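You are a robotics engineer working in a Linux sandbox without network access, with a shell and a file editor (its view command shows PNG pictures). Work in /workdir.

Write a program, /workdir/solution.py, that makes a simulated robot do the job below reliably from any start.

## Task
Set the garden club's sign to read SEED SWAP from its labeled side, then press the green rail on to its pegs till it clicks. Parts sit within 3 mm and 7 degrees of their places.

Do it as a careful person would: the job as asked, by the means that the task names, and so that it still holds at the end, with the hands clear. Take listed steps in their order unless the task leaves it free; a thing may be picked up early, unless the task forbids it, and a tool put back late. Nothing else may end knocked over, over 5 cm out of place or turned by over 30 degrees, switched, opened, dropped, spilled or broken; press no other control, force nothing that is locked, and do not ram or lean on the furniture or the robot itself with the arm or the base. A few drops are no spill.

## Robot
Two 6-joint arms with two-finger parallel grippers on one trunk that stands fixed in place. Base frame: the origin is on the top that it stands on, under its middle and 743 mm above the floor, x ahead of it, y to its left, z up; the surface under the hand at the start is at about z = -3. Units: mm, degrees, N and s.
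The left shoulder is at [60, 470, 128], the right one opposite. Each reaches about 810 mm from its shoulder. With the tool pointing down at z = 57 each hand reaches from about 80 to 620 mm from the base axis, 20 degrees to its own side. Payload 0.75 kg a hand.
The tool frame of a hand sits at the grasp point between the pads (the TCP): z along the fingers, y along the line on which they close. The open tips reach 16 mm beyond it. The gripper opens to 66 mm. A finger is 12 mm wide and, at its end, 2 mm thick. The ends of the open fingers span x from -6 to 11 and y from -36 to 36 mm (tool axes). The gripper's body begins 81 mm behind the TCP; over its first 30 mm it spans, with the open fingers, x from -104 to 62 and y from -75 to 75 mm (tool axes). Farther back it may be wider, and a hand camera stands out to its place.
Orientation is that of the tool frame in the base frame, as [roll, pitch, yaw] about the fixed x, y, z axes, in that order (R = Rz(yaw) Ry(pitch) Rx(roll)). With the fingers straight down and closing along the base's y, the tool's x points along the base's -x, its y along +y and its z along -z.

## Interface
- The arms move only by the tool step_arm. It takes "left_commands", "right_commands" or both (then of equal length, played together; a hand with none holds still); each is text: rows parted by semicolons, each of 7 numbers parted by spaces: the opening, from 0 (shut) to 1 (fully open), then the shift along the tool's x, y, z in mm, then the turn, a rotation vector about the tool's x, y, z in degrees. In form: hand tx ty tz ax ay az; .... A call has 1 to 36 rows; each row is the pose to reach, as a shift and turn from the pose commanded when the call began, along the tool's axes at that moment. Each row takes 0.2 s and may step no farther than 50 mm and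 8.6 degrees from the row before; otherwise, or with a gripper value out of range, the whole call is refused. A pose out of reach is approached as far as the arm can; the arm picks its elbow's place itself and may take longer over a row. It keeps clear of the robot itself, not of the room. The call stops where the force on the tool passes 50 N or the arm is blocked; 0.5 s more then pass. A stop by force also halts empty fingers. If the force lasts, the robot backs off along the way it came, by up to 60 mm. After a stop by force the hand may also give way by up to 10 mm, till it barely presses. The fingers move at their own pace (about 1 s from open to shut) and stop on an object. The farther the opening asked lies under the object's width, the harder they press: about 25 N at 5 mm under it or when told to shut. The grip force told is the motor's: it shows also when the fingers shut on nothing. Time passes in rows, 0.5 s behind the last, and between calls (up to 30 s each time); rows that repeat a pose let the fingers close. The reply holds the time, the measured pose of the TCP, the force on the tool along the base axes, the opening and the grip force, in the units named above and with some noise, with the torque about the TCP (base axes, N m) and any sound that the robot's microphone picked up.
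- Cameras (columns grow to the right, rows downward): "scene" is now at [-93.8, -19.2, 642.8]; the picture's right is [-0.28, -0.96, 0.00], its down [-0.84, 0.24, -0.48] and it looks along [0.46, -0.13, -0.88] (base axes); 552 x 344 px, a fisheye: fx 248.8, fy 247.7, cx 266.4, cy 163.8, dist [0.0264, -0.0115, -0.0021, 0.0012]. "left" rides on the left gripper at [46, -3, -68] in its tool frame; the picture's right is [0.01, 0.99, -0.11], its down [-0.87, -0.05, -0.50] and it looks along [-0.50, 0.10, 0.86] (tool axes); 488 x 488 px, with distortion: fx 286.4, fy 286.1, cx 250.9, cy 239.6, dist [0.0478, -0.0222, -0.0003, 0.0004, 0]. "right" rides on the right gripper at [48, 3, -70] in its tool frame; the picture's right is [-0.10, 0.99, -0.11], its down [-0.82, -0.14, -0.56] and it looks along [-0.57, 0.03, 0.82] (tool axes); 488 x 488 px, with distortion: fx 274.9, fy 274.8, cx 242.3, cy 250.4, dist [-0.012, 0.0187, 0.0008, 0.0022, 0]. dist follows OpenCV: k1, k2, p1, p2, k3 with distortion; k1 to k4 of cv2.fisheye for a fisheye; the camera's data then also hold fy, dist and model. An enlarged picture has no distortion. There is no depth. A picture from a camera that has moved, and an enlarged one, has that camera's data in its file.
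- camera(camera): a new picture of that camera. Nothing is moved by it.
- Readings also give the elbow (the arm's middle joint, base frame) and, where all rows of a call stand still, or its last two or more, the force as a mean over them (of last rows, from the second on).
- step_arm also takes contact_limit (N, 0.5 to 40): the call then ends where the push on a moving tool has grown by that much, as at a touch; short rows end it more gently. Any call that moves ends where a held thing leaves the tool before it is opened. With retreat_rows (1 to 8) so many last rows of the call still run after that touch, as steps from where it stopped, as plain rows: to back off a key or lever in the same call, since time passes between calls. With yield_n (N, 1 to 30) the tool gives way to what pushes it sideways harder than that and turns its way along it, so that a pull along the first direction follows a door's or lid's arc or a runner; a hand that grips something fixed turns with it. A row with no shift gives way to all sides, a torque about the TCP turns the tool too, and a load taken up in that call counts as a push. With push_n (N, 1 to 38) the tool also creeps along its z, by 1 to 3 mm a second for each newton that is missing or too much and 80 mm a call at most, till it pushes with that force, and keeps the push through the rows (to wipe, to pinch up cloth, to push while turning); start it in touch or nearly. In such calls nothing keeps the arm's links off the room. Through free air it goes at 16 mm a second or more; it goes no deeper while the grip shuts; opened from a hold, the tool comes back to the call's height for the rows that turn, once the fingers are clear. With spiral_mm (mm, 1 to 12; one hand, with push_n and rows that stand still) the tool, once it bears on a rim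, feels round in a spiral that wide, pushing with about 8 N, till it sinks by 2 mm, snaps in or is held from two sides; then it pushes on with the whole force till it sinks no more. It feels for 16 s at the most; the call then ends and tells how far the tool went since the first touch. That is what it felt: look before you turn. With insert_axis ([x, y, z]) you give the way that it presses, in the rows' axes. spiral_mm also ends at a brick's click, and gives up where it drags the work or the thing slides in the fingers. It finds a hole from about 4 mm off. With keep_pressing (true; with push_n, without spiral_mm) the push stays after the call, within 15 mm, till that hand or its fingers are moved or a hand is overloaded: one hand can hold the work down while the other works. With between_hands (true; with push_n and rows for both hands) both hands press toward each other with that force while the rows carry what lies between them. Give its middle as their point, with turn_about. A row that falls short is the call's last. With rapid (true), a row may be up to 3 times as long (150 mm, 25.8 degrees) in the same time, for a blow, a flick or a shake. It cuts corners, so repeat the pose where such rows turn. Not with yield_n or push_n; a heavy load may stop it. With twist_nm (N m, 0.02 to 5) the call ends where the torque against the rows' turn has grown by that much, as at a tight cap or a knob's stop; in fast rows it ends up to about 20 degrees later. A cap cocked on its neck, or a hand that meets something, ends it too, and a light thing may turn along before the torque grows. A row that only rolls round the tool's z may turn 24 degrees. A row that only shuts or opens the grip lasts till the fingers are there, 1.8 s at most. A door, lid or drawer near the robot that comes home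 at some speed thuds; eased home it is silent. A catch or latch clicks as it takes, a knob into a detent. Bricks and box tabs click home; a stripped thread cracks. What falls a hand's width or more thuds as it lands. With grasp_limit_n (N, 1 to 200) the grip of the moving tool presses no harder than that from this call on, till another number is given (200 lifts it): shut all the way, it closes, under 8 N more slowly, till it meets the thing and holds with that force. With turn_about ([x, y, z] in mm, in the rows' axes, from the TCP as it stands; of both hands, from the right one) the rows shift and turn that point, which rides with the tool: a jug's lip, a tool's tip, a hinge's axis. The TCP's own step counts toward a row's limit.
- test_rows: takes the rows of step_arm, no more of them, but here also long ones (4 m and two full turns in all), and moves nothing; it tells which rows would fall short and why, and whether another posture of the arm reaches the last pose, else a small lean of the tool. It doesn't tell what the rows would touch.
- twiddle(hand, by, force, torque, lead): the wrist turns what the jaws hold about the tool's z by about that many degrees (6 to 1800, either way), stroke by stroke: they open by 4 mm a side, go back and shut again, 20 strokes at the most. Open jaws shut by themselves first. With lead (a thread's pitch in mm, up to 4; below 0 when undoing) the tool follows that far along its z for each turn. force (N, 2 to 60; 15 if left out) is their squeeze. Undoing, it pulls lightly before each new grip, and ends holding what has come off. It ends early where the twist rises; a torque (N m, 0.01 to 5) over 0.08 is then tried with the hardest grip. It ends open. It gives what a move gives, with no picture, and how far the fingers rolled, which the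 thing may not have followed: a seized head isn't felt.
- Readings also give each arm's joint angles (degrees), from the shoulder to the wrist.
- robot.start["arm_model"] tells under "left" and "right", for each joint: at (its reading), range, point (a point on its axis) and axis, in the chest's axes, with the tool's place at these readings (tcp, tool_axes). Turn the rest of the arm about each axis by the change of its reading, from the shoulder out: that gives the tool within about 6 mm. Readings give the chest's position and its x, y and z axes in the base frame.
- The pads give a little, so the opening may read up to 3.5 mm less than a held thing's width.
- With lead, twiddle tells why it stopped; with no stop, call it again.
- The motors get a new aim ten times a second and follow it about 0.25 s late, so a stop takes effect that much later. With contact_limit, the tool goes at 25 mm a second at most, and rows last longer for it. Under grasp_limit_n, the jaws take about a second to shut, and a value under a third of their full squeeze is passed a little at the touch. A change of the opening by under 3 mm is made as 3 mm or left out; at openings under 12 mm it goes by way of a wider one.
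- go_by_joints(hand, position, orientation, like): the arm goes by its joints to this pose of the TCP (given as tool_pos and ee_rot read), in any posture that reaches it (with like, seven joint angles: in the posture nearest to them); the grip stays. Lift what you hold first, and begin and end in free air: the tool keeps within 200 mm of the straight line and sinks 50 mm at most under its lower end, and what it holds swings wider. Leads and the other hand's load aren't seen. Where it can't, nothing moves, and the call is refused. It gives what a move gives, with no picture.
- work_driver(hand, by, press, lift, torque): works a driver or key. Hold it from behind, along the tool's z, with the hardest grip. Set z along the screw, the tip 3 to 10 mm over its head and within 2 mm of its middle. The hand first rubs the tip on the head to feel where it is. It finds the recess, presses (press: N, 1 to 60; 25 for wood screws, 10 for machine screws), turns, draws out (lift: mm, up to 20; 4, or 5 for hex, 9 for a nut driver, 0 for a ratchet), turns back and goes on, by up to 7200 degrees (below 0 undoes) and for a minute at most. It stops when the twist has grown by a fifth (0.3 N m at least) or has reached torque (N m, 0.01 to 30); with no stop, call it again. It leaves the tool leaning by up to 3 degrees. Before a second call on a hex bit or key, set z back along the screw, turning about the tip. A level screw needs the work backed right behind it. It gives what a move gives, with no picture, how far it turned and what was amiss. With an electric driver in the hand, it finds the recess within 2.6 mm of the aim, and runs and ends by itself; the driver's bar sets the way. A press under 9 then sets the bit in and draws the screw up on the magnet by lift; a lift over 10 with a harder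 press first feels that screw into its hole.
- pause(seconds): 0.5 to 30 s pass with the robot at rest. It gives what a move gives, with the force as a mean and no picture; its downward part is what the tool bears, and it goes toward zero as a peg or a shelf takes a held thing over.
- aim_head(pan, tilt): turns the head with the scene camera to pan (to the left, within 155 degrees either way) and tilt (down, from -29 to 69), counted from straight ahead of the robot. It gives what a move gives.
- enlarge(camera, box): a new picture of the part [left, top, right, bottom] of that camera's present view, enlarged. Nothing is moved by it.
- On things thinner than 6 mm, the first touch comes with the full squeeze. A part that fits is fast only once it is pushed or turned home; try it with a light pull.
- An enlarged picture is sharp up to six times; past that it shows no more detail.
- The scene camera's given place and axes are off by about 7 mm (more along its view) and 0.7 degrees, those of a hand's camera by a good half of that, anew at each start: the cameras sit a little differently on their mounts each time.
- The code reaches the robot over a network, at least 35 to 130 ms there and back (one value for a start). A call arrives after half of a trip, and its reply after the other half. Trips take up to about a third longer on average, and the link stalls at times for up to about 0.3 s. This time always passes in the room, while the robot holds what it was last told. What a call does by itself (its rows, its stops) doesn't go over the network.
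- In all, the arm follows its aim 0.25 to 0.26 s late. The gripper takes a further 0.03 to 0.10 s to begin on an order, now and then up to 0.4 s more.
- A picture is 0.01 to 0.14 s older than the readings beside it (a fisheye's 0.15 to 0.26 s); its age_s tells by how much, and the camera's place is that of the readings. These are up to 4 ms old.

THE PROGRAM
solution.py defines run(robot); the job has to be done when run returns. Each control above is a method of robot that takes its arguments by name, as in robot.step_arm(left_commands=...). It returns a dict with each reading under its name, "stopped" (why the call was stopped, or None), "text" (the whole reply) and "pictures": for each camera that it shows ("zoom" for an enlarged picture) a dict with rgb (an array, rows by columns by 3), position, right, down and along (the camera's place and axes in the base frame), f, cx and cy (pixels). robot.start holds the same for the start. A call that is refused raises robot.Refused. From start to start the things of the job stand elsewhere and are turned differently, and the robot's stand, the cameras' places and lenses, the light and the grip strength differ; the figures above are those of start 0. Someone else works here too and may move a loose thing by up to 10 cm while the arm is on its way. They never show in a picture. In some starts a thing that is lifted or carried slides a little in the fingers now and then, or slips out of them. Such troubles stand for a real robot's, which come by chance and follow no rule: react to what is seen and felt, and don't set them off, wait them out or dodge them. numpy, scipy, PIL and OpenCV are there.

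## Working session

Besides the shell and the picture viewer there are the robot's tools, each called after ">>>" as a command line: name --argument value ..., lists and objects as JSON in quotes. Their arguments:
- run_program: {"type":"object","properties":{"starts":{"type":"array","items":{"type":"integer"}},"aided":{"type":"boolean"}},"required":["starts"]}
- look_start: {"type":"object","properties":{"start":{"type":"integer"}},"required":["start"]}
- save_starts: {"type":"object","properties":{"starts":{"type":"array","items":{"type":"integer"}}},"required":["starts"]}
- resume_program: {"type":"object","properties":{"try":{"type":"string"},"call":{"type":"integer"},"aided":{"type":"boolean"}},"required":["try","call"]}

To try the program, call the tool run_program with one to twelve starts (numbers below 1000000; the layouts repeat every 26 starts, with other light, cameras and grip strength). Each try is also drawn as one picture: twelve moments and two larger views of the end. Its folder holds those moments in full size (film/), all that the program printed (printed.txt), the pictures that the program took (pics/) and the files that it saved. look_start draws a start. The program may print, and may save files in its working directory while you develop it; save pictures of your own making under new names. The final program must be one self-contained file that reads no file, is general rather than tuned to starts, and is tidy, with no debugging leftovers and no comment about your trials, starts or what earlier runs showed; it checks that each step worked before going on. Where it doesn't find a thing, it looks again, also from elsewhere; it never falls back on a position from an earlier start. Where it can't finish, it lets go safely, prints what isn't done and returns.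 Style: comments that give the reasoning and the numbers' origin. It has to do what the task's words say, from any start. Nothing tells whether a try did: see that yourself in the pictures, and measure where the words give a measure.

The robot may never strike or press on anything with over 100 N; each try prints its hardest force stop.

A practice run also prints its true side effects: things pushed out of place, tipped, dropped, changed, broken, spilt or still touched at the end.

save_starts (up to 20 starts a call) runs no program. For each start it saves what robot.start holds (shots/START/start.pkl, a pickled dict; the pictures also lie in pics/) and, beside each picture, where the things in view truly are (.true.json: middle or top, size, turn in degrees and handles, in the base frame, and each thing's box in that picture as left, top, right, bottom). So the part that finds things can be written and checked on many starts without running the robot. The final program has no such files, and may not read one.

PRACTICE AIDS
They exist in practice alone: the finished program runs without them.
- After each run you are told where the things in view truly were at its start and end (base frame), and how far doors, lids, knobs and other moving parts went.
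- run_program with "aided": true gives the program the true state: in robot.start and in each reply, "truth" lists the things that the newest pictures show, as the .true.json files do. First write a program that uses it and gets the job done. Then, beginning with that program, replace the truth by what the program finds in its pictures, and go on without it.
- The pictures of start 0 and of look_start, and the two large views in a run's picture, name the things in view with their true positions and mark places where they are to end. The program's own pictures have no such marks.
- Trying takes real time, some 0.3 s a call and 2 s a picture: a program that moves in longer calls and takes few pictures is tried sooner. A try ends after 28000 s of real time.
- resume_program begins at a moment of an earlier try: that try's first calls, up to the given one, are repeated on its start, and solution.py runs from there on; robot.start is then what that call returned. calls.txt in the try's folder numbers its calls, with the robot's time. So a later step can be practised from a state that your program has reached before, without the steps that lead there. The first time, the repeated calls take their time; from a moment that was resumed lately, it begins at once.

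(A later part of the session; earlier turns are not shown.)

```bash
cd /workdir && cat src/40_arm.py src/45_look.py
```

```text
# ------------------------------------------------------------------ the arms
OPEN = 66.0
JOINTS = [0, 1, 3, 4, 5, 6]      # the third of the seven readings is a dummy
# Outline of an open finger as its own camera sees it, in the tool frame with y
# counted from the pad: rear edge, tip and front edge.
FINGER_EDGES = (((-7.3, 0, -20), (-1.1, 0, 17.4)), ((-1.1, 0, 17.4), (9, 0, 17.3)), ((9.3, 2, 16), (18.1, 12.7, -20)))
# Two hulls, a little too large, round the blade and the root of a finger.
FINGER_HULLS = (((-2.5, -0.5, 18.5), (10, -0.5, 18.5), (10, 3, 18.5), (-15, 0.5, -55), (25, 0.5, -45), (25, 23, -45), (-15, 23, -55)),
                ((31, 4, -47), (31, 45, -47), (-15, 1, -47), (-15, 45, -47), (31, 4, -62), (31, 45, -62), (-15, 1, -66)))
PAD = np.array([4.0, 0.0, 0.0])      # middle of the pads in the tool frame
TIP = PAD + [0, 0, 17]
STICTION = np.array([0.2, 0.7, 0.45, 0.42, 0.45, 0.3])     # a joint breaks loose once its aim is this far off
TRAVEL_Z = 175.0      # with the tool this high, a tile in it passes 25 mm over the pegs


def pointing_down(yaw, lean=0.0):
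    """The tool's turn with the fingers down and its camera on the side that
    `yaw` points to. With a lean the fingers slant away from the camera."""
    return pose(turn=(0, 0, yaw)) @ pose(turn=(180, 0, 0)) @ pose(turn=(0, -lean, 0))


class Arm:
    """One arm. Poses given to it are true ones, in the World's frame."""

    def __init__(self, robot, name):
        self.robot, self.name = robot, name
        self.side = 1 if name == "left" else -1
        start = robot.start
        model = start["arm_model"][name]
        chest = pose(start["chest position"])
        chest[:3, :3] = np.array(start["chest axes"]).T
        self.model_angles = np.array(model["at"])[JOINTS]
        self.limits = np.array(model["range"])[JOINTS]
        self.pivots = apply(chest, np.array(model["point"])[JOINTS])
        self.axes = np.array(model["axis"])[JOINTS] @ chest[:3, :3].T
        self.axes /= norm(self.axes)[:, None]
        self.model_tool = pose(apply(chest, model["tcp"]))
        self.model_tool[:3, :3] = Rotation.from_matrix(chest[:3, :3] @ np.array(model["tool_axes"]).T).as_matrix()

        self.reply = start
        self.angles = self.model_angles.copy()      # where the motors are
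        self.aim = self.angles.copy()               # where they were last sent
        self.forget()
        self.drift = np.zeros(6)      # each call shifts the aims by a little more or less than it was told
        self.opening = OPEN
        self.held, self.taken_from = None, None
        self.heard_click = False
        self.lens = start["pictures"][name]
        self.hand = Frame(self.forward(self.angles)[0])
        self.pads = Frame(pose(PAD), self.hand)      # what is held rides on this, and slides with it
        self.eye = Frame(inv(self.hand.local) @ camera_pose(self.lens), self.hand)
        self.calibrated = self.calibrate()

    @property
    def pose(self):
        return self.hand.local

    @property
    def width(self):
        return self.reply[self.name + "_gripper_width"]

    @property
    def force(self):
        return np.array(self.reply[self.name + "_wrist_force"])

    def forward(self, angles):
        """The tool's pose, and its shift and turn per degree of each joint."""
        T, axes, pivots = np.eye(4), [], []
        for axis, pivot, angle in zip(self.axes, self.pivots, angles - self.model_angles):
            axes.append(T[:3, :3] @ axis)
            pivots.append(apply(T, pivot))
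            turn = pose(turn=axis * angle)
            turn[:3, 3] = pivot - turn[:3, :3] @ pivot
            T = T @ turn
        T = T @ self.model_tool
        return T, np.hstack([np.radians(np.cross(axes, T[:3, 3] - pivots)), axes]).T

    def solve(self, goal, seed=None):
        """Joint angles for a pose, or None if it is out of reach."""
        if seed is None:      # elbow up, the shoulder and the last joint turned roughly right
            def bearing(T):
                return np.degrees(np.arctan2(*(T[:3, 3] - self.pivots[0])[1::-1]))
            swing = bearing(goal) - bearing(self.model_tool)
            roll = self.model_angles[5] + self.side * (yaw_of(goal) - yaw_of(self.model_tool) - swing)
            angles = self.solve(goal, np.array([self.model_angles[0] - self.side * swing, 10, 85, 0, 85, roll]))
            return None if angles is None else (angles + 180) % 360 - 180
        angles = seed.astype(float)
        for _ in range(30):
            T, J = self.forward(angles)
            error = gap(T, goal)
            if np.abs(error).max() < 0.005:
                return angles
            step = np.linalg.solve(J.T @ J + 1e-4 * np.eye(6), J.T @ error)
            angles = angles + step / max(1.0, np.abs(step).max() / 20)
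        return None

    def reaches(self, goal):
        """Whether a pose leaves every joint room for corrections and keeps
        the wrist and the elbow away from their straight positions."""
        angles = self.solve(goal)
        if angles is None:
            return False
        room = np.minimum(angles - self.limits[:, 0], self.limits[:, 1] - angles)
        return bool(np.all(room > [5, 5, 33, 100, 6, 9]) and angles[4] > 20)

    def within_reach(self, goal):
        """That pose, or one drawn towards the shoulder or pushed from it till the arm reaches it."""
        inwards = (self.pivots[0] - goal[:3, 3]) * [1, 1, 0]
        for distance in sorted(range(-60, 150, 10), key=abs):
            drawn = pose(inwards / norm(inwards) * distance) @ goal
            if self.reaches(drawn):
                return drawn
        return goal

    def forget(self):
        """Begins anew with what pictures show beyond the readings: the bend (true joint
        angles less the motors'), and the offset (a shift and turn along the base axes)."""
        self.bend, self.offset = np.zeros(6), np.zeros(6)
        self.doubt = np.diag(np.square([2.5] * 6 + [8, 8, 8, 0.5, 0.5, 0.5]))
        self.angles_seen = self.angles

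    def true_pose(self, angles):
        return displaced(self.forward(angles + self.bend)[0], self.offset)

    def motor_angles(self, goal, near=None):
        angles = self.solve(displaced(goal, -self.offset), None if near is None else near + self.bend)
        if angles is None:
            raise Trouble(f"a place is out of the {self.name} arm's reach")
        return np.clip(angles - self.bend, self.limits[:, 0] + 1, self.limits[:, 1] - 1)

    def seen_at(self, seen):
        """Takes over a pose found in a picture. A Kalman filter shares the
        difference out between bend and offset, which change as the arm travels."""
        change = np.square([0.2] * 6 + [2, 2, 2, 0.3, 0.3, 0.3])
        self.doubt = self.doubt + np.diag(change) * (0.2 + norm(self.angles - self.angles_seen) / 50)
        self.angles_seen = self.angles
        J = np.c_[self.forward(self.angles + self.bend)[1], np.eye(6)]
        gain = self.doubt @ J.T @ np.linalg.inv(J @ self.doubt @ J.T)
        self.doubt = self.doubt - gain @ J @ self.doubt
        self.bend = self.bend + gain[:6] @ gap(self.true_pose(self.angles), seen)
        self.offset = gap(self.forward(self.angles + self.bend)[0], seen)
        self.hand.local = seen

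    def read(self, reply):
        self.reply = reply
        self.angles = np.array(reply[self.name + "_joint angles"])[JOINTS]
        self.hand.local = self.true_pose(self.angles)
        sounds = " ".join(line for line in reply["text"].splitlines() if line.startswith("heard"))
        self.heard_click |= "snap" in sounds or "click" in sounds

    def rows(self, aims):
        """The rows of step_arm for a list of joint aims."""
        origin = inv(self.forward(self.aim)[0])
        rows = [[self.opening / OPEN, *twist(origin @ self.forward(aim)[0])] for aim in aims]
        return "; ".join(" ".join(f"{v:.3f}" for v in row) for row in rows)

    def send(self, aims):
        for first in range(0, len(aims), 36):
            part = aims[first:first + 36]
            self.read(self.robot.step_arm(**{self.name + "_commands": self.rows(part)}))
            self.aim = part[-1]
            if self.reply["stopped"]:
                self.aim = self.angles
                raise Trouble(f"the {self.name} arm was stopped: {self.reply['stopped']}")

    def aim_for(self, angles, way=0):
        """The aims that bring the joints to these angles counting up (way 1) or
        down (-1), or that hold them there without strain (0). The degrees are
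        from free moves; the shoulder's grow with the hand's distance from it."""
        out = norm((self.forward(angles)[0][:3, 3] - self.pivots[0])[:2])
        sag = np.array([0, out / 410 - 0.1, 0.5, 0, 0, 0])
        friction = np.array([0.12, out / 750 + 0.1, 0.45, 0.12, 0.15, 0.12])
        return angles + self.drift - sag + way * friction

    def learn_drift(self, goal):
        """Under half of a miss is put down to drift: the rest is chance."""
        self.drift = np.clip(self.drift + 0.4 * np.clip(goal - self.angles, -0.6, 0.6), -1.5, 1.5)

    def run(self, path, free=True):
        """Follows a path of joint angles; `free` tells that it ends without touching anything."""
        ways = np.clip(np.diff([self.angles, *path], axis=0) / 0.03, -1, 1)
        aims = [self.aim_for(angles, way) for angles, way in zip(path, ways)]
        self.send(aims + [aims[-1], self.aim_for(path[-1])])
        if free:
            self.learn_drift(path[-1])

    def move(self, goal, step=20.0, free=True):
        """Goes the straight way to a pose, `step` mm a row at most."""
        way = gap(self.pose, goal)
        count = int(max(norm(way[:3]) / step, norm(way[3:]) / 6)) + 1
        path = [self.angles]
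        for share in np.arange(1, count + 1) / count:
            path.append(self.motor_angles(displaced(self.pose, share * way), path[-1]))
        self.run(path[1:], free)

    def swing(self, goal):
        """Goes to a pose in free air by the joints, so that the wrist turns
        the way round that it can. Such a path bulges upwards, never down."""
        stops = np.array([self.angles] * 2 + [self.motor_angles(goal)] * 2)
        if abs(np.diff(stops[:, 5] - stops[:, 0])[1]) > 45:
            # The gripper's body sweeps 130 mm round the tool. At 68 degrees
            # of the first joint the tool is 230 mm from the head's mast.
            stops[1:3, 0] = np.minimum(stops[1:3, 0], 68)
        path = []
        for a, b in zip(stops, stops[1:]):
            poses = [self.true_pose(angles) for angles in np.linspace(a, b, 5)]
            ways = np.array([gap(A, B) for A, B in zip(poses, poses[1:])])
            count = int(np.ceil(4 * max(norm(ways[:, :3]).max() / 32, norm(ways[:, 3:]).max() / 6.5) - 1e-3))
            path += list(np.linspace(a, b, count + 1)[1:])
        self.run(path or [self.angles])

    def small_step(self, point, way, joints, kept):
        """The angles at which a point that rides with the tool has gone the
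        `kept` parts of a way (a shift and a turn), by these joints alone."""
        J = self.forward(self.angles + self.bend)[1]
        J[:3] += np.radians(np.cross(J[3:].T, point - self.pose[:3, 3])).T
        goal = self.angles.copy()
        goal[joints] += np.linalg.solve(J[np.ix_(kept, joints)], way[kept])
        return goal

    def nudge(self, point, way):
        """Shifts a point sideways by a few millimetres, and turns it about the
        vertical. Shoulder and elbow have the most friction and stay still; the
        tool tilts by 0.3 degrees a millimetre instead. A dying wiggle breaks
        the other joints loose and lands them within about 0.1 degree."""
        goal = self.small_step(point, way, [0, 4, 5], [0, 1, 5])
        wiggle = STICTION * np.clip((goal - self.angles) / 0.08, -1, 1)
        self.send([self.aim_for(goal) + share * wiggle for share in (1.6, -1, 0.5, 0)])
        self.learn_drift(goal)

    def lift(self, point, height):
        """Moves a point slowly up or down by up to 20 mm; the elbow stays still."""
        goal = self.small_step(point, np.r_[height * UP, 0, 0, 0], [0, 1, 4, 5], [0, 1, 2, 5])
        self.run(np.linspace(self.angles, goal, int(abs(height) / 3) + 2)[1:], free=False)

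    def rub(self, way):
        """Goes a short way in a dying spiral, from 5 mm out in four turns, so
        that a thing that bears on the rim of its hole passes over that and drops in."""
        path = [self.angles]
        for share in np.linspace(1, 0, 33):
            circle = 5 * share * np.array([np.cos(8 * np.pi * share), np.sin(8 * np.pi * share), 0, 0, 0, 0])
            path.append(self.motor_angles(displaced(self.pose, way + circle), path[-1]))
        self.run(path[1:], free=False)

    def grip(self, opening):
        rows = 2 + int(abs(opening - self.width) / 15)     # the fingers take 1 s for their whole way
        self.opening = opening
        self.send([self.aim] * rows)

    def feels(self, thing):
        """Whether the opening suits a thing; the pads give by up to 3.5 mm."""
        return -4 < self.width - thing.dims[1] * thing.size < 3

    def grasp(self, thing):
        self.grip(0.0)
        if not self.feels(thing):
            width = self.width
            self.grip(min(width + 25, OPEN))
            raise Trouble(f"the fingers shut to {width} mm and not on the {thing.name}")
        self.held, self.taken_from = thing, thing.world
        self.pads.local = pose(PAD)
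        thing.attach(self.pads)
        # The fingers have drawn it to their middle and laid it flat on the pads.
        normal = thing.local[:3, 1] * np.sign(thing.local[1, 1])
        thing.local = pose(turn=np.degrees(np.cross(normal, [0, 1, 0]))) @ thing.local
        thing.local[1, 3] = 0

    def holding(self, goal):
        """The tool's pose with which the held thing has that pose."""
        return goal @ inv(self.held.world) @ self.pose

    def release(self):
        """Takes the strain off first, so that the hand doesn't spring."""
        self.send([self.aim_for(self.angles)])
        self.held.attach(None)
        self.held = None
        self.grip(min(self.width + 23, OPEN))

    def rise(self):
        """Goes up to where it can travel; the first 45 mm clear what is between the fingers."""
        height = TRAVEL_Z - self.pose[2, 3]
        if height > 45 and not self.reaches(raised(self.pose, height)):
            self.move(raised(self.pose, 45), 12)
        if height > 10:
            self.move(self.within_reach(raised(self.pose, TRAVEL_Z - self.pose[2, 3])), 15)

    @property
    def rest(self):
        """In front of its shoulder, where it hides nothing and leaves room for the other arm."""
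        return pose([290, 500 * self.side, 260]) @ pointing_down(180)

    def go_to_rest(self):
        """This call takes a pose in the base frame, so afterwards the aims are known exactly."""
        turn = Rotation.from_matrix(self.rest[:3, :3]).as_euler("xyz", degrees=True)
        aim = self.solve(self.rest)
        self.read(self.robot.go_by_joints(hand=self.name, position=self.rest[:3, 3].tolist(),
                                          orientation=turn.tolist(), like=np.insert(aim, 2, 0).tolist()))
        self.aim, self.drift = aim, np.zeros(6)

    def park(self):
        if norm(gap(self.pose, self.rest)) > 40:
            self.rise()
            self.swing(self.rest)
            self.go_to_rest()

    def picture(self):
        height, width = self.lens["rgb"].shape[:2]
        return self.robot.enlarge(camera=self.name, box=[0, 0, width, height])["pictures"]["zoom"]

    def calibrate(self):
        """Finds where the camera truly sits, from the outline of the open fingers."""
        fingers = Frame(parent=self.hand)
        for side in (-1, 1):
            for edge in FINGER_EDGES:
                ends = (np.array(edge) + [0, self.width / 2, 0]) * [1, side, 1]
                fingers.add_edge(*ends[::-side], rim=True)
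        view, given, results = View(self.picture(), self.eye), self.eye.local, []
        for shift in np.vstack([np.zeros(3), np.diag([4, 4, 7]), -np.diag([4, 4, 7])]):
            self.eye.local = given @ pose(shift)
            fit = Fit([view], [fingers], {self.eye: [4, 4, 6, 0.3, 0.3, 0.3]}, (24, 12, 6, 3))
            results.append((fit.support()[0], self.eye.local))
        share, found = max(results, key=lambda result: result[0])
        self.eye.local = found if share > 0.75 else given
        return share > 0.75

    def view(self, points=None):
        """A picture, enlarged round some points if given, with the fingers masked."""
        picture = self.picture() if points is None else enlarged(
            self.robot, self.name, self.lens, apply(inv(self.eye.world), points), 25)
        view = View(picture, self.eye)
        near = 1 if self.eye.local[1, 3] > 0 else -1
        for side in (-near, near):
            if self.held and side == near:      # the held thing's top shows in front of the far finger
                x, y, z = self.held.dims
                view.mark([self.held.point(a * min(x / 2 + 6, 25), b * (y / 2 + 1), z) for a in (-1, 1) for b in (-1, 1)], 1)
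            for hull in FINGER_HULLS:
                view.mark(apply(self.pose, (np.array(hull) + [0, self.width / 2, 0]) * [1, side, 1]), 0)
        return view


# -------------------------------------------------- looking with a hand camera
# How far a held tile may shift from one picture to the next, and how far when
# it has slid. The pads leave it free only in the plane between them.
IN_HAND = [0.3, 0.1, 0.3, 0.3, 1.5, 0.3]
SLID = [1.0, 0.1, 3.0, 0.3, 3.0, 0.3]
# Guesses of how it has turned (degrees) and sunk (mm): by itself, and after a knock.
SLIDES = (list(product((0, -5, 5), (0, -2, 2, -4, 4, 6, 8, 10, 13))),
          list(product((-10, 10, -16, 16, -22, 22, -28, 28), (0, -4, 4, -8, 8))))


def follow_slide(world, arm, views, share):
    """A pose of the pads' frame with which the held tile matches far better than by `share`, if there is one."""
    for slides in SLIDES:
        guesses = [inv(arm.pose) @ raised(arm.pads.world, -down) @ pose(turn=(0, turn, 0)) for turn, down in slides]
        best, _, found = best_fit(views, world.bodies, {arm.pads: SLID}, (8, 4, 3), arm.pads, guesses, [arm.held], 0.95)
        if best > max(0.7, share + 0.12):
            dbg('SLID', '%.2f %.2f' % (share, best), twist(inv(arm.pads.local) @ found[arm.pads]))
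            return found
        if best > 0.7:
            break
    return {}


def look(world, arm, anchor, zoom=None, after_travel=False, loose=None):
    """Finds the hand's true pose against one thing, the anchor, and that of a
    tile in the hand; returns the Fit. `zoom` gives points to enlarge in a
    second picture, `loose` more things whose poses are to be found."""
    loose = {**({arm.pads: IN_HAND} if arm.held in world.tiles else {}), **(loose or {})}
    views = [arm.view()] + ([] if zoom is None else [arm.view(np.array(zoom))])
    # The other things help, but are known only to the scene camera's 2 mm; tiles have play in their slots.
    free = {body: sliding(2, 0.5) for body in world.bars if body is not anchor}
    free.update({tile: [0.3, 0.3, 0, 0.5, 0, 1] for tile in world.tiles if tile.parent in world.racks})
    free.update({**loose, arm.hand: [8, 8, 8, 3, 3, 3] if after_travel else [3, 3, 3, 0.7, 0.7, 0.7]})
    turns, shifts, reaches = [arm.pose], [(0, 0), (-4, 0), (4, 0)], (12, 6, 3, 3)
    if after_travel:
        turns.append(arm.eye.world @ pose(turn=swing_to_match(views[0], world.bodies, 8)) @ inv(arm.eye.local))
        # One edge is easily taken for the next, so there are more guesses along the row and in height.
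        shifts = [(0, 0), (-7, 0), (7, 0), (0, -10), (0, 10), (-14, 0), (14, 0), (0, -20), (0, 20), (-21, 0), (21, 0)]
        reaches = (20, 10, 5, 3, 3)
    guesses = [pose(anchor.world[:3, 0] * along + UP * up) @ T for (along, up), T in product(shifts, turns)]
    share, fit, found = best_fit(views, world.bodies, free, reaches, arm.hand, guesses, world.family(anchor))
    if share < 0.55:
        raise Trouble(f"the {arm.name} hand's camera doesn't find the {anchor.name} where it was")
    arm.seen_at(found[arm.hand])
    if arm.held in world.tiles and fit.support(arm.held)[0] < 0.8:
        found.update(follow_slide(world, arm, views, fit.support(arm.held)[0]))
    for body in loose:
        body.local = found[body]
    return fit
```

```bash
cd /workdir && ls runs/018_start37 | tail -40; cat dev/mont.py; tail -60 runs/018_start37/printed.txt | cut -c1-220
```

```text
fit_295.jpg
fit_296.jpg
fit_298.jpg
fit_299.jpg
fit_301.jpg
fit_302.jpg
fit_304.jpg
fit_305.jpg
fit_309.jpg
fit_310.jpg
fit_314.jpg
fit_315.jpg
fit_316.jpg
fit_317.jpg
fit_318.jpg
fit_320.jpg
fit_321.jpg
fit_325.jpg
fit_326.jpg
fit_330.jpg
fit_332.jpg
fit_334.jpg
fit_339.jpg
fit_357.jpg
fit_358.jpg
fit_359.jpg
fit_360.jpg
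fit_361.jpg
fit_363.jpg
fit_365.jpg
fit_367.jpg
fit_369.jpg
fit_374.jpg
fit_376.jpg
fit_377.jpg
fit_378.jpg
log.pkl
pics
printed.txt
solution.py
import sys, cv2, numpy as np, os
def mont(ims, out, cols=3, size=None, names=None):
    size = size or max(max(i.shape[:2]) for i in ims)
    cells=[]
    for k,i in enumerate(ims):
        if i.ndim==2: i=cv2.cvtColor(i,cv2.COLOR_GRAY2BGR)
        s=size/max(i.shape[:2]); i=cv2.resize(i,None,fx=s,fy=s,interpolation=cv2.INTER_AREA if s<1 else cv2.INTER_CUBIC)
        c=np.zeros((size,size,3),np.uint8); c[:min(size,i.shape[0]),:min(size,i.shape[1])]=i[:size,:size]
        if names: cv2.putText(c,str(names[k]),(3,14),0,0.45,(0,255,255),1)
        cells.append(c)
    while len(cells)%cols: cells.append(np.zeros_like(cells[0]))
    cv2.imwrite(out,np.vstack([np.hstack(cells[i:i+cols]) for i in range(0,len(cells),cols)]))
if __name__=='__main__':
    out,cols,size=sys.argv[1],int(sys.argv[2]),int(sys.argv[3]); fs=sys.argv[4:]
    mont([cv2.imread(f) for f in fs],out,cols,size,[os.path.basename(f) for f in fs])
[318] warmth stand 7 0.35 True
[318] warmth holder 0 -0.05 False
[318] warmth holder 1 0.39 True
[318] warmth holder 2 -0.01 False
[318] warmth holder 3 -0.01 False
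[318] warmth holder 4 0.01 False
[318] warmth holder 0 0.02 False
[318] warmth holder 1 0.04 False
[318] warmth holder 2 0.44 True
[318] warmth holder 3 0.01 False
[318] warmth holder 4 0.0 False
[321] look r [-4.9 3.5 -3.9 0.1 -0.7 0] 0.87 321 x1
[326] look l [-0.7 3 -0.6 -0.4 -0.4 -0.4] 0.85 293 x1
[326] rail grip right 0 1 0
[330] look r [-4.8 -2.1 -2.8 -0.1 -0.2 -0.2] 0.93 23 x1
[332] look r [-1.8 -3.6 5.2 -0.3 0.8 0.1] 0.99 21 x1
[332] pick off [0 1.53 -40.49] [0.77 0.37 -0.11]
[334] look r [-0.2 0 0.7 1 -0.1 0.2] 0.97 9 x1
[334] pick off [0 0.35 -0.11] [0.01 -1 -0.28]
[339] LOOK FAILED the right hand's camera doesn't find the stand where it was [0.47, 0.36, 0.57, 0.45, 0.36, 0.36, 0.5, 0.46, 0.34, 0.45, 0.4, 0.4, 0.5, 0.44, 0.45, 0.45, 0.42, 0.36, 0.48, 0.4, 0.49, 0.44]
Trying to put the rail on: the right hand's camera doesn't find the stand where it was
[347] TRUTH MOVED top rail [458 -93 1 86.] [460 -93 14 85.]
[349] TRUTH MOVED top rail [460 -93 14 85.] [459 -93 7 85.]
[352] TRUTH MOVED top rail [459 -93 7 85.] [459 -94 1 85.]
[361] warmth stand 0 0.35 True
[361] warmth stand 1 0.35 True
[361] warmth stand 2 0.37 True
[361] warmth stand 3 0.42 True
[361] warmth stand 4 0.4 True
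[361] warmth stand 5 0.32 True
[361] warmth stand 6 0.34 True
[361] warmth stand 7 0.36 True
[361] warmth holder 0 -0.05 False
[361] warmth holder 1 0.4 True
[361] warmth holder 2 -0.02 False
[361] warmth holder 3 -0.0 False
[361] warmth holder 4 0.01 False
[361] warmth holder 0 0.03 False
[361] warmth holder 1 0.03 False
[361] warmth holder 2 0.43 True
[361] warmth holder 3 0.01 False
[361] warmth holder 4 0.01 False
[361] rail grip right 0 1 0
[363] look r [-7 -15.6 5.6 2.1 -2.9 -5.5] 0.94 21 x1
[365] look r [-3.2 10 -0.4 -1.8 1.7 0.5] 1.00 22 x1
[365] pick off [0.7 3.64 -35.93] [1.55 2.01 -0.18]
[367] look r [-2.6 0.3 -0.5 -0.3 0 0.6] 0.93 9 x1
[367] pick off [-0 3.45 3.15] [0.22 0.4 -0.75]
[369] look r [0.3 -0 0.4 -1.2 0.1 -0.4] 0.94 9 x1
[369] pick off [-0 -0.82 -0.43] [0.03 1.2 0.24]
[374] look r [-16.9 -6.2 15.5 2.7 -5.9 0] 0.63 19 x22 [0.1 0.1 3 -0.1 -0 0.1] 0.98 9
[378] rail not seen 0.15778142997337619 (np.float64(0.9057971014492715), np.float64(62.50000000000026))
Trying to put the rail on: the rail isn't seen over the stand
Trying to put the rail on: a place is out of the right arm's reach
Trying to put the rail on: a place is out of the right arm's reach
Trying to put the rail on: a place is out of the right arm's reach
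Trying to put the rail on: a place is out of the right arm's reach
Trying to let go: a place is out of the right arm's reach
Not done: put the rail on, press the rail home
cpu 43 s                                                                                                                                                                                                                    
```

```bash
cd /workdir && cat src/10_geom.py src/20_vision.py
```

```text
from collections import namedtuple
from functools import lru_cache
from itertools import permutations, product

import cv2
import numpy as np
from scipy.spatial.transform import Rotation

# ---------------------------------------------------------------- the parts
# Sizes in mm, as measured in close pictures. All parts of a set are larger or
# smaller by one common factor, which the program measures (World.scale).
# Each part's frame: origin in the middle of its underside, x along it, z up.
# A tile's letter and the stand's label are on the side that faces -y.
TEXT = "SEEDSWAP"
TILE = (38.0, 8.0, 64.0)
STAND = (420.0, 72.0, 30.0)
HOLDER = (290.0, 56.0, 20.0)
RAIL = (420.4, 22.0, 18.0)
POST = (17.5, 19.6, 82.2)
STAND_SLOTS = (-159, -117, -75, -33, 33, 75, 117, 159)
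HOLDER_SLOTS = (-112, -56, 0, 56, 112)
SLOT = (39.1, 9.0)
FOOT, STAND_FOOT = 0.7, 2.5      # rounded lower edges show this far over the table
STAND_FLOOR, HOLDER_FLOOR = 16.0, 8.0      # height of the slots' bottoms
PEG_X, PEG_TOP = 197.3, 93.0
HOLE_RADIUS = 4.4

TABLE, WOOD, IVORY, GREEN, DARK = range(5)   # what a surface looks like
UP = np.array([0.0, 0.0, 1.0])


# ------------------------------------------------------------------- poses
def pose(shift=(0, 0, 0), turn=(0, 0, 0)):
    """4x4 pose from a shift and a rotation vector in degrees."""
    T = np.eye(4)
    T[:3, :3] = cv2.Rodrigues(np.radians(np.array(turn, float)))[0]
    T[:3, 3] = shift
    return T


def inv(T):
    out = np.eye(4)
    out[:3, :3] = T[:3, :3].T
    out[:3, 3] = -T[:3, :3].T @ T[:3, 3]
    return out


def apply(T, points):
    return np.asarray(points, float) @ T[:3, :3].T + T[:3, 3]


def twist(T):
    """Shift and rotation vector (degrees) of a pose: the inverse of pose()."""
    return np.r_[T[:3, 3], Rotation.from_matrix(T[:3, :3]).as_rotvec(degrees=True)]


def gap(A, B):
    """Shift and turn, along the base axes, that take pose A to pose B."""
    return np.r_[B[:3, 3] - A[:3, 3], twist(B @ inv(A))[3:]]


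def displaced(T, way):
    """A pose shifted and turned along the base axes: the inverse of gap()."""
    out = pose(turn=way[3:]) @ T
    out[:3, 3] = T[:3, 3] + way[:3]
    return out


def raised(T, height):
    return pose(height * UP) @ T


def norm(v):
    return np.linalg.norm(v, axis=-1)


def yaw_of(T):
    return np.degrees(np.arctan2(T[1, 0], T[0, 0]))


# --------------------------------------------------------- the scene's model
class Frame:
    """A pose that rides on a parent frame; it may carry a shape."""

    def __init__(self, local=None, parent=None):
        self.local = np.eye(4) if local is None else local
        self.parent = parent
        self.boxes = []      # (low corner, high corner, material)
        self.edges = np.zeros((0, 8))   # a point each mm: place, tangent, edge number, is a rim
        self.size = 1.0

    @property
    def world(self):
        return self.local if self.parent is None else self.parent.world @ self.local

    def rides_on(self, other):
        return self is other or (self.parent is not None and self.parent.rides_on(other))

    def attach(self, parent):
        """Changes the parent and keeps the pose."""
        self.local = self.world if parent is None else inv(parent.world) @ self.world
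        self.parent = parent

    def point(self, *xyz):
        return apply(self.world, np.array(xyz, float) * self.size)

    def add_edge(self, a, b, rim=False):
        """A rim has something dark on its left, seen from the frame's +z."""
        a, b = np.array(a, float), np.array(b, float)
        length = norm(b - a)
        margin = min(1.5, length / 2)     # corners are rounded and blurred
        steps = np.linspace(margin, length - margin, max(1, int(length - 2 * margin) + 1))
        tangent = (b - a) / length
        rest = np.tile([*tangent, len(self.edges), rim], (len(steps), 1))
        self.edges = np.vstack([self.edges, np.c_[a + steps[:, None] * tangent, rest]])

    def add_box(self, size, material, x=0.0, bottom=0.0):
        low = np.array([x - size[0] / 2, -size[1] / 2, bottom])
        high = np.array([x + size[0] / 2, size[1] / 2, size[2]])
        self.boxes.append((low, high, material))
        for corner in np.ndindex(2, 2, 2):
            for axis in range(3):
                if not corner[axis]:
                    a = np.where(corner, high, low)
                    self.add_edge(a, np.where(np.arange(3) == axis, high, a))

    def add_opening(self, outline, z):
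        """A slot or hole in a top face; its outline runs anticlockwise."""
        for a, b in zip(outline, np.roll(outline, -1, axis=0)):
            self.add_edge([*a, z], [*b, z], rim=True)


class Rack(Frame):
    """The stand or a holder: a wooden bar with a row of slots."""

    def __init__(self, is_stand):
        super().__init__()
        self.is_stand = is_stand
        self.name = "stand" if is_stand else "holder"
        self.dims = STAND if is_stand else HOLDER
        self.slots = STAND_SLOTS if is_stand else HOLDER_SLOTS
        self.floor = STAND_FLOOR if is_stand else HOLDER_FLOOR
        self.tiles = [None] * len(self.slots)
        self.add_box(self.dims, WOOD, bottom=STAND_FOOT if is_stand else FOOT)
        corners = np.array([[-1, -1], [1, -1], [1, 1], [-1, 1]]) * np.array(SLOT) / 2
        for x in self.slots:
            self.add_opening(corners + [x, 0], self.dims[2])
        if is_stand:
            for x in (-PEG_X, PEG_X):
                self.add_box(POST, WOOD, x, bottom=STAND[2])

    def seat(self, slot, turned=False):
        """Pose, in the rack's frame, of a tile that sits in this slot."""
        return pose(np.array([self.slots[slot], 0, self.floor]) * self.size, (0, 0, 180 * turned))

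    def take(self, tile, slot, turned):
        self.tiles[slot] = tile
        tile.parent, tile.local = self, self.seat(slot, turned)
        tile.slot, tile.turned = slot, turned


class Tile(Frame):
    def __init__(self, size):
        super().__init__()
        self.name, self.size, self.dims = "tile", size, TILE
        self.letter, self.slot, self.turned = None, None, False
        self.read = False     # whether its letter was seen since it was last moved
        self.home = None      # rack, slot and way round at the start
        self.add_box(TILE, IVORY)


class Rail(Frame):
    def __init__(self):
        super().__init__()
        self.name, self.dims = "rail", RAIL
        self.add_box(RAIL, GREEN, bottom=FOOT)
        angles = np.radians(np.arange(0, 360, 15))
        for x in (-PEG_X, PEG_X):
            self.add_opening(np.c_[np.cos(angles), np.sin(angles)] * HOLE_RADIUS + [x, 0], RAIL[2])


def cast(bodies, origin, rays):
    """What rays meet first: distance, material, and a number for that face."""
    reach = np.full(len(rays), np.inf)
    material = np.full(len(rays), TABLE)
    face = np.zeros(len(rays), int)
    count = 0
    for body in bodies:
        T = inv(body.world)
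        start, way = apply(T, origin), rays @ T[:3, :3].T + 1e-12
        for low, high, kind in body.boxes:
            count += 3
            a, b = (low * body.size - start) / way, (high * body.size - start) / way
            entries = np.minimum(a, b)
            entry = entries.max(1)
            hit = (entry < np.maximum(a, b).min(1)) & (entry > 0) & (entry < reach)
            reach[hit], material[hit], face[hit] = entry[hit], kind, count + entries.argmax(1)[hit]
    return reach, material, face


# ----------------------------------------------------------------- pictures
def camera_pose(picture):
    T = pose(picture["position"])
    axes = np.array([picture["right"], picture["down"], picture["along"]], float).T
    T[:3, :3] = Rotation.from_matrix(axes).as_matrix()
    return T


def tints(rgb):
    """Brightness, warmth and greenness as logarithms, so that differences
    between them depend neither on the light nor on the camera's colour cast.
    The 12 added keeps the grain of dark pixels from counting as colour."""
    r, g, b = np.moveaxis(np.log(rgb + 12.0), -1, 0)
    return (r + g + b) / 3, r - (g + b) / 2, g - (2 * r + b) / 3


def lookup(image, uv):
    """Bilinear values of an image at pixel positions of any shape."""
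    flat = np.clip(uv, -1e4, 1e4).reshape(-1, 2).astype(np.float32)
    rows = np.resize(flat, (len(flat) // 1000 + 1, 1000, 2))     # remap takes 32767 a side at most
    out = cv2.remap(image, rows, None, cv2.INTER_LINEAR, borderMode=cv2.BORDER_REPLICATE)
    return out.reshape(-1, *image.shape[2:])[:len(flat)].reshape(uv.shape[:-1] + image.shape[2:])


class View:
    """A picture without distortion, and the frame of its camera."""

    def __init__(self, picture, frame):
        self.frame = frame
        self.rgb = cv2.GaussianBlur(np.asarray(picture["rgb"], np.float32), (0, 0), 0.7)
        self.f, self.centre = picture["f"], np.array([picture["cx"], picture["cy"]])
        self.clear = np.zeros(self.rgb.shape[:2], np.float32)     # 0 where the robot hides things
        self.clear[3:-3, 3:-3] = 1

    @property
    def eye(self):
        return self.frame.world[:3, 3]

    def project(self, points):
        """Pixel positions and depths of points in the base frame."""
        c = apply(inv(self.frame.world), points)
        return c[..., :2] / np.maximum(c[..., 2:], 1e-3) * self.f + self.centre, c[..., 2]

    def rays(self, uv):
        d = np.c_[(uv - self.centre) / self.f, np.ones(len(uv))] @ self.frame.world[:3, :3].T
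        return d / norm(d)[:, None]

    def on_level(self, uv, z):
        d = self.rays(uv)
        return self.eye + d * ((z - self.eye[2]) / np.minimum(d[:, 2], -1e-3))[:, None]

    def mark(self, points, clear):
        """Marks the part of the picture that these points span as clear (1) or hidden (0)."""
        uv = np.clip(self.project(np.array(points))[0], -2e4, 2e4)
        cv2.fillConvexPoly(self.clear[3:-3, 3:-3], cv2.convexHull(uv.astype(np.int32) - 3), clear)

    def shows(self, uv):
        return lookup(self.clear, uv) > 0.99

    def colours(self, points):
        return lookup(self.rgb, self.project(points)[0])

    def maps(self):
        """How surely each pixel is wood and green, from 0 to 1. The grey top
        is the least coloured large area, so it tells the colour cast."""
        _, warm, green = tints(cv2.GaussianBlur(self.rgb, (0, 0), 1.0))
        seen = self.clear > 0
        seen &= green < np.percentile(green[seen], 50) + 0.25
        grey = seen & (warm < np.percentile(warm[seen], 25) + 0.04)
        warm0 = np.clip(np.median(warm[grey]), -0.15, 0.15)
        green0 = np.clip(np.median(green[grey]), -0.1, 0.1)
        return np.clip((warm - warm0 - 0.1) / 0.12, 0, 1), np.clip((green - green0 - 0.12) / 0.12, 0, 1)


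# --------------------------------------------------- fitting model to picture
class Matches:
    """Points on the model's edges that a view should show, and where the
    picture has an edge of the right kind within `reach` pixels of each."""

    def __init__(self, view, bodies, reach):
        self.view, self.bodies = view, bodies
        self.owner = np.concatenate([np.full(len(b.edges), i) for i, b in enumerate(bodies)])
        self.local = np.vstack([b.edges[:, :3] * b.size for b in bodies])
        tangent = np.vstack([b.edges[:, 3:6] @ b.world[:3, :3].T for b in bodies])
        edge, rim = np.vstack([b.edges[:, 6:] for b in bodies]).T
        points = self.points()
        uv, depth = view.project(points)
        along = view.project(points + tangent)[0] - uv
        # One point every 4 pixels; an edge seen end-on is of no use.
        step = np.minimum(norm(along), 4.0)
        keep = np.diff(np.floor(np.cumsum(step) / 4.0), prepend=0) > 0
        keep &= (depth > 15) & (step > 0.1) & view.shows(uv)
        k = np.flatnonzero(keep)
        rays = points[k] - view.eye
        k = k[cast(bodies, view.eye, rays / norm(rays)[:, None])[0] > norm(rays) - 0.3]
        self.owner, self.local, uv, rim = self.owner[k], self.local[k], uv[k], rim[k] > 0
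        self.edge = edge[k]
        along = along[k] / norm(along[k])[:, None]
        self.normal = np.c_[along[:, 1], -along[:, 0]]

        # What lies on either side, right at the edge and 3 pixels off.
        sides = [cast(bodies, view.eye, view.rays(uv + d * self.normal)) for d in (-3, -0.2, 0.2, 3)]
        before, after = sides[1][1], np.where(rim, DARK, sides[2][1])
        crease = (before == after) & (before != IVORY)     # a tile's faces differ well in shade
        plain = (sides[0][1] == sides[1][1]) & (sides[3][1] == sides[2][1])
        alone = (sides[0][2] == sides[1][2]) & (sides[3][2] == sides[2][2])
        usable = np.where(before == after, alone, plain) & ~(crease & (reach > 6))
        for d in (-reach, reach):
            usable &= view.shows(uv + d * self.normal)
        self.outline = usable & ~crease
        self.trust = np.where(alone, 1.0, 0.5)     # a sliver of another face blurs the edge
        # Where one tile shows against another, its shadow mustn't be taken for its edge.
        least = np.where(sides[1][2] // 3 == sides[2][2] // 3, 0.05, 0.12)
        offset, strength = self._search(uv, along, before, after, least, reach)
        self.found = usable & (strength > 0)
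        self.uv = uv + offset[:, None] * self.normal

    def _search(self, uv, along, before, after, least, reach):
        d = np.arange(-reach - 4, reach + 5)
        line = uv[:, None] + d[None, :, None] * self.normal[:, None]
        rgb = sum(lookup(self.view.rgb, line + t * along[:, None]) for t in (-1.5, 0, 1.5)) / 3
        slope = norm(rgb[:, 4:-2] - rgb[:, 2:-4]) / 2
        light, warm, green = (t[:, 6:-2] - t[:, 2:-6] for t in tints(rgb))

        def towards(material):
            return ((after == material) * 1.0 - (before == material))[:, None]

        # The change of tint across the edge, in units of the least change that counts.
        change = np.abs(light) / least[:, None]
        change = np.where(towards(WOOD) != 0, towards(WOOD) * warm / 0.08, change)
        # Light from the wood can tint a tile like wood, so there a step in brightness counts too, but less.
        change = np.where(towards(WOOD) * towards(IVORY) != 0, np.maximum(change, np.minimum(np.abs(light) / 0.08, 1.2)), change)
        change = np.where(towards(GREEN) != 0, towards(GREEN) * green / 0.08, change)
        change = np.where(towards(DARK) != 0, -light / 0.12, change)
        left, mid, right = slope[:, :-2], slope[:, 1:-1], slope[:, 2:]
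        score = ((mid >= left) & (mid > right) & (mid > 2) & (change > 1)) * np.sqrt(mid) * np.minimum(change, 3)
        score = score * (1 - 0.4 * (d[4:-4] / reach) ** 2)
        best = (np.arange(len(uv)), score.argmax(1))
        between = 0.5 * (left - right)[best] / np.minimum((left - 2 * mid + right)[best], -1e-6)
        return d[4:-4][best[1]] + np.clip(between, -0.5, 0.5), score[best]

    def points(self):
        T = np.array([b.world for b in self.bodies])[self.owner]
        return np.einsum("nij,nj->ni", T[:, :3, :3], self.local) + T[:, :3, 3]

    def misses(self):
        return np.sum((self.uv - self.view.project(self.points())[0]) * self.normal, 1)

    def slopes(self, frames):
        """Pixels across each edge per mm and degree of each frame's own motion."""
        points, view = self.points(), self.view
        c = apply(inv(view.frame.world), points)
        pull = np.c_[self.normal, -np.sum(self.normal * c[:, :2], 1) / c[:, 2]] * (view.f / c[:, 2:])
        pull = pull @ view.frame.world[:3, :3].T
        blocks = []
        for frame in frames:
            moves = np.array([b.rides_on(frame) * 1.0 - view.frame.rides_on(frame) for b in self.bodies])
            T = frame.world
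            g = pull @ T[:3, :3] * moves[self.owner, None]
            blocks += [g, np.radians(np.cross(apply(inv(T), points), g))]
        return np.hstack(blocks)


class Fit:
    """Moves frames till the model's edges lie on those of the pictures.
    `free` gives for each frame how far it may be off, in mm and degrees along
    and about its own axes."""

    def __init__(self, views, bodies, free, reaches=(12, 6, 3, 3)):
        self.views, self.bodies = views, bodies
        start = [frame.local for frame in free]
        spread = np.concatenate(list(free.values())).astype(float)
        x = np.zeros(len(spread))       # in units of the spreads
        for reach in reaches:
            self.matches = [Matches(view, bodies, reach) for view in views]
            for tolerance in (reach / 2, reach / 3, reach / 5, reach / 5):
                information, pull = np.eye(len(x)), -x
                for m in self.matches:
                    miss, J = m.misses(), m.slopes(free) * spread
                    # Wrong matches lose their weight. Neighbouring points err
                    # alike, so each counts as good to a pixel only.
                    weight = m.found * m.trust / (1 + (miss / (1.5 * tolerance)) ** 2) ** 2 / max(1.0, tolerance) ** 2
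                    information = information + J.T @ (J * weight[:, None])
                    pull = pull + J.T @ (weight * miss)
                x = x + np.linalg.solve(information, pull)
                for frame, T, step in zip(free, start, (x * spread).reshape(-1, 6)):
                    frame.local = T @ pose(step[:3], step[3:])
        # Short edges are the only ones that tell the place along a row, so
        # no edge counts for more than 5 points, however long it is.
        self.expected, self.met = np.zeros(len(bodies)), np.zeros(len(bodies))
        for m in self.matches:
            _, edge = np.unique(m.edge * len(bodies) + m.owner, return_inverse=True)
            share = m.outline * np.minimum(1, 5 / np.maximum(1, np.bincount(edge, m.outline)))[edge]
            np.add.at(self.expected, m.owner, share)
            np.add.at(self.met, m.owner, share * (m.found & (np.abs(m.misses()) < 1.5)))

    def support(self, *bodies):
        """Share and number of these bodies' outline points that lie on an edge."""
        k = [self.bodies.index(b) for b in bodies or self.bodies]
        return self.met[k].sum() / max(1.0, self.expected[k].sum()), self.met[k].sum()


def best_fit(views, bodies, free, reaches, frame, guesses, judged, enough=0.85):
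    """Fits from one guess of a frame's pose after another, till the judged bodies
    match well. Moves nothing: returns how well they matched at best (0 to 1),
    that Fit, and the poses that it found."""
    known = {f: f.local for f in free}
    best = (-1,)
    for guess in guesses:
        frame.local = guess
        fit = Fit(views, bodies, free, reaches)
        share, count = fit.support(*judged)
        score = share * min(1, count / 5) - 0.05 * (guess is not guesses[0])     # the first is the likeliest
        best = max(best, (score, fit, {f: f.local for f in free}), key=lambda result: result[0])
        for f in free:
            f.local = known[f]
        if share > enough and count > 5:
            break
    return best


def swing_to_match(view, bodies, span):
    """The turn of the camera, within `span` degrees about each axis, with which
    the model's wood and green best cover the picture's. Areas, unlike edges,
    can't be mistaken for their neighbours, so this comes before a Fit."""
    cell = 6
    margin = int(np.tan(np.radians(span)) * view.f * 1.3 / cell) + 1
    size = np.array(view.clear.shape[::-1]) // cell
    clear = cv2.resize(view.clear, size, interpolation=cv2.INTER_AREA) > 0.5
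    seen = [clear * (2 * cv2.resize(m, size, interpolation=cv2.INTER_AREA) - 1) for m in view.maps()]
    seen = cv2.GaussianBlur(np.dstack(seen).astype(np.float32), (0, 0), 0.8)
    seen[[0, -1]], seen[:, [0, -1]] = 0, 0
    grid = np.stack(np.meshgrid(*(np.arange(-margin, n + margin, 1.5) for n in size)), -1).reshape(-1, 2)
    rays = view.rays((grid + 0.5) * cell)
    material = cast(bodies, view.eye, rays)[1]
    chosen = (material == WOOD) | (material == GREEN)
    rays, channel = rays[chosen] @ view.frame.world[:3, :3], (material[chosen] == GREEN) * 1
    best = np.zeros(3)
    if not len(rays):
        return best
    for half, steps in ((span, 9), (span / 4, 5)):
        turns = best + np.array(list(np.ndindex(steps, steps, steps))) * (2 * half / (steps - 1)) - half
        c = rays @ Rotation.from_rotvec(turns, degrees=True).as_matrix()
        uv = (c[..., :2] / np.maximum(c[..., 2:], 0.05) * view.f + view.centre) / cell - 0.5
        score = lookup(seen, uv)[:, np.arange(len(rays)), channel].sum(1)
        best = turns[np.argmax(score - 0.01 * abs(score.max()) * (norm(turns) / span) ** 2)]
    return best
```

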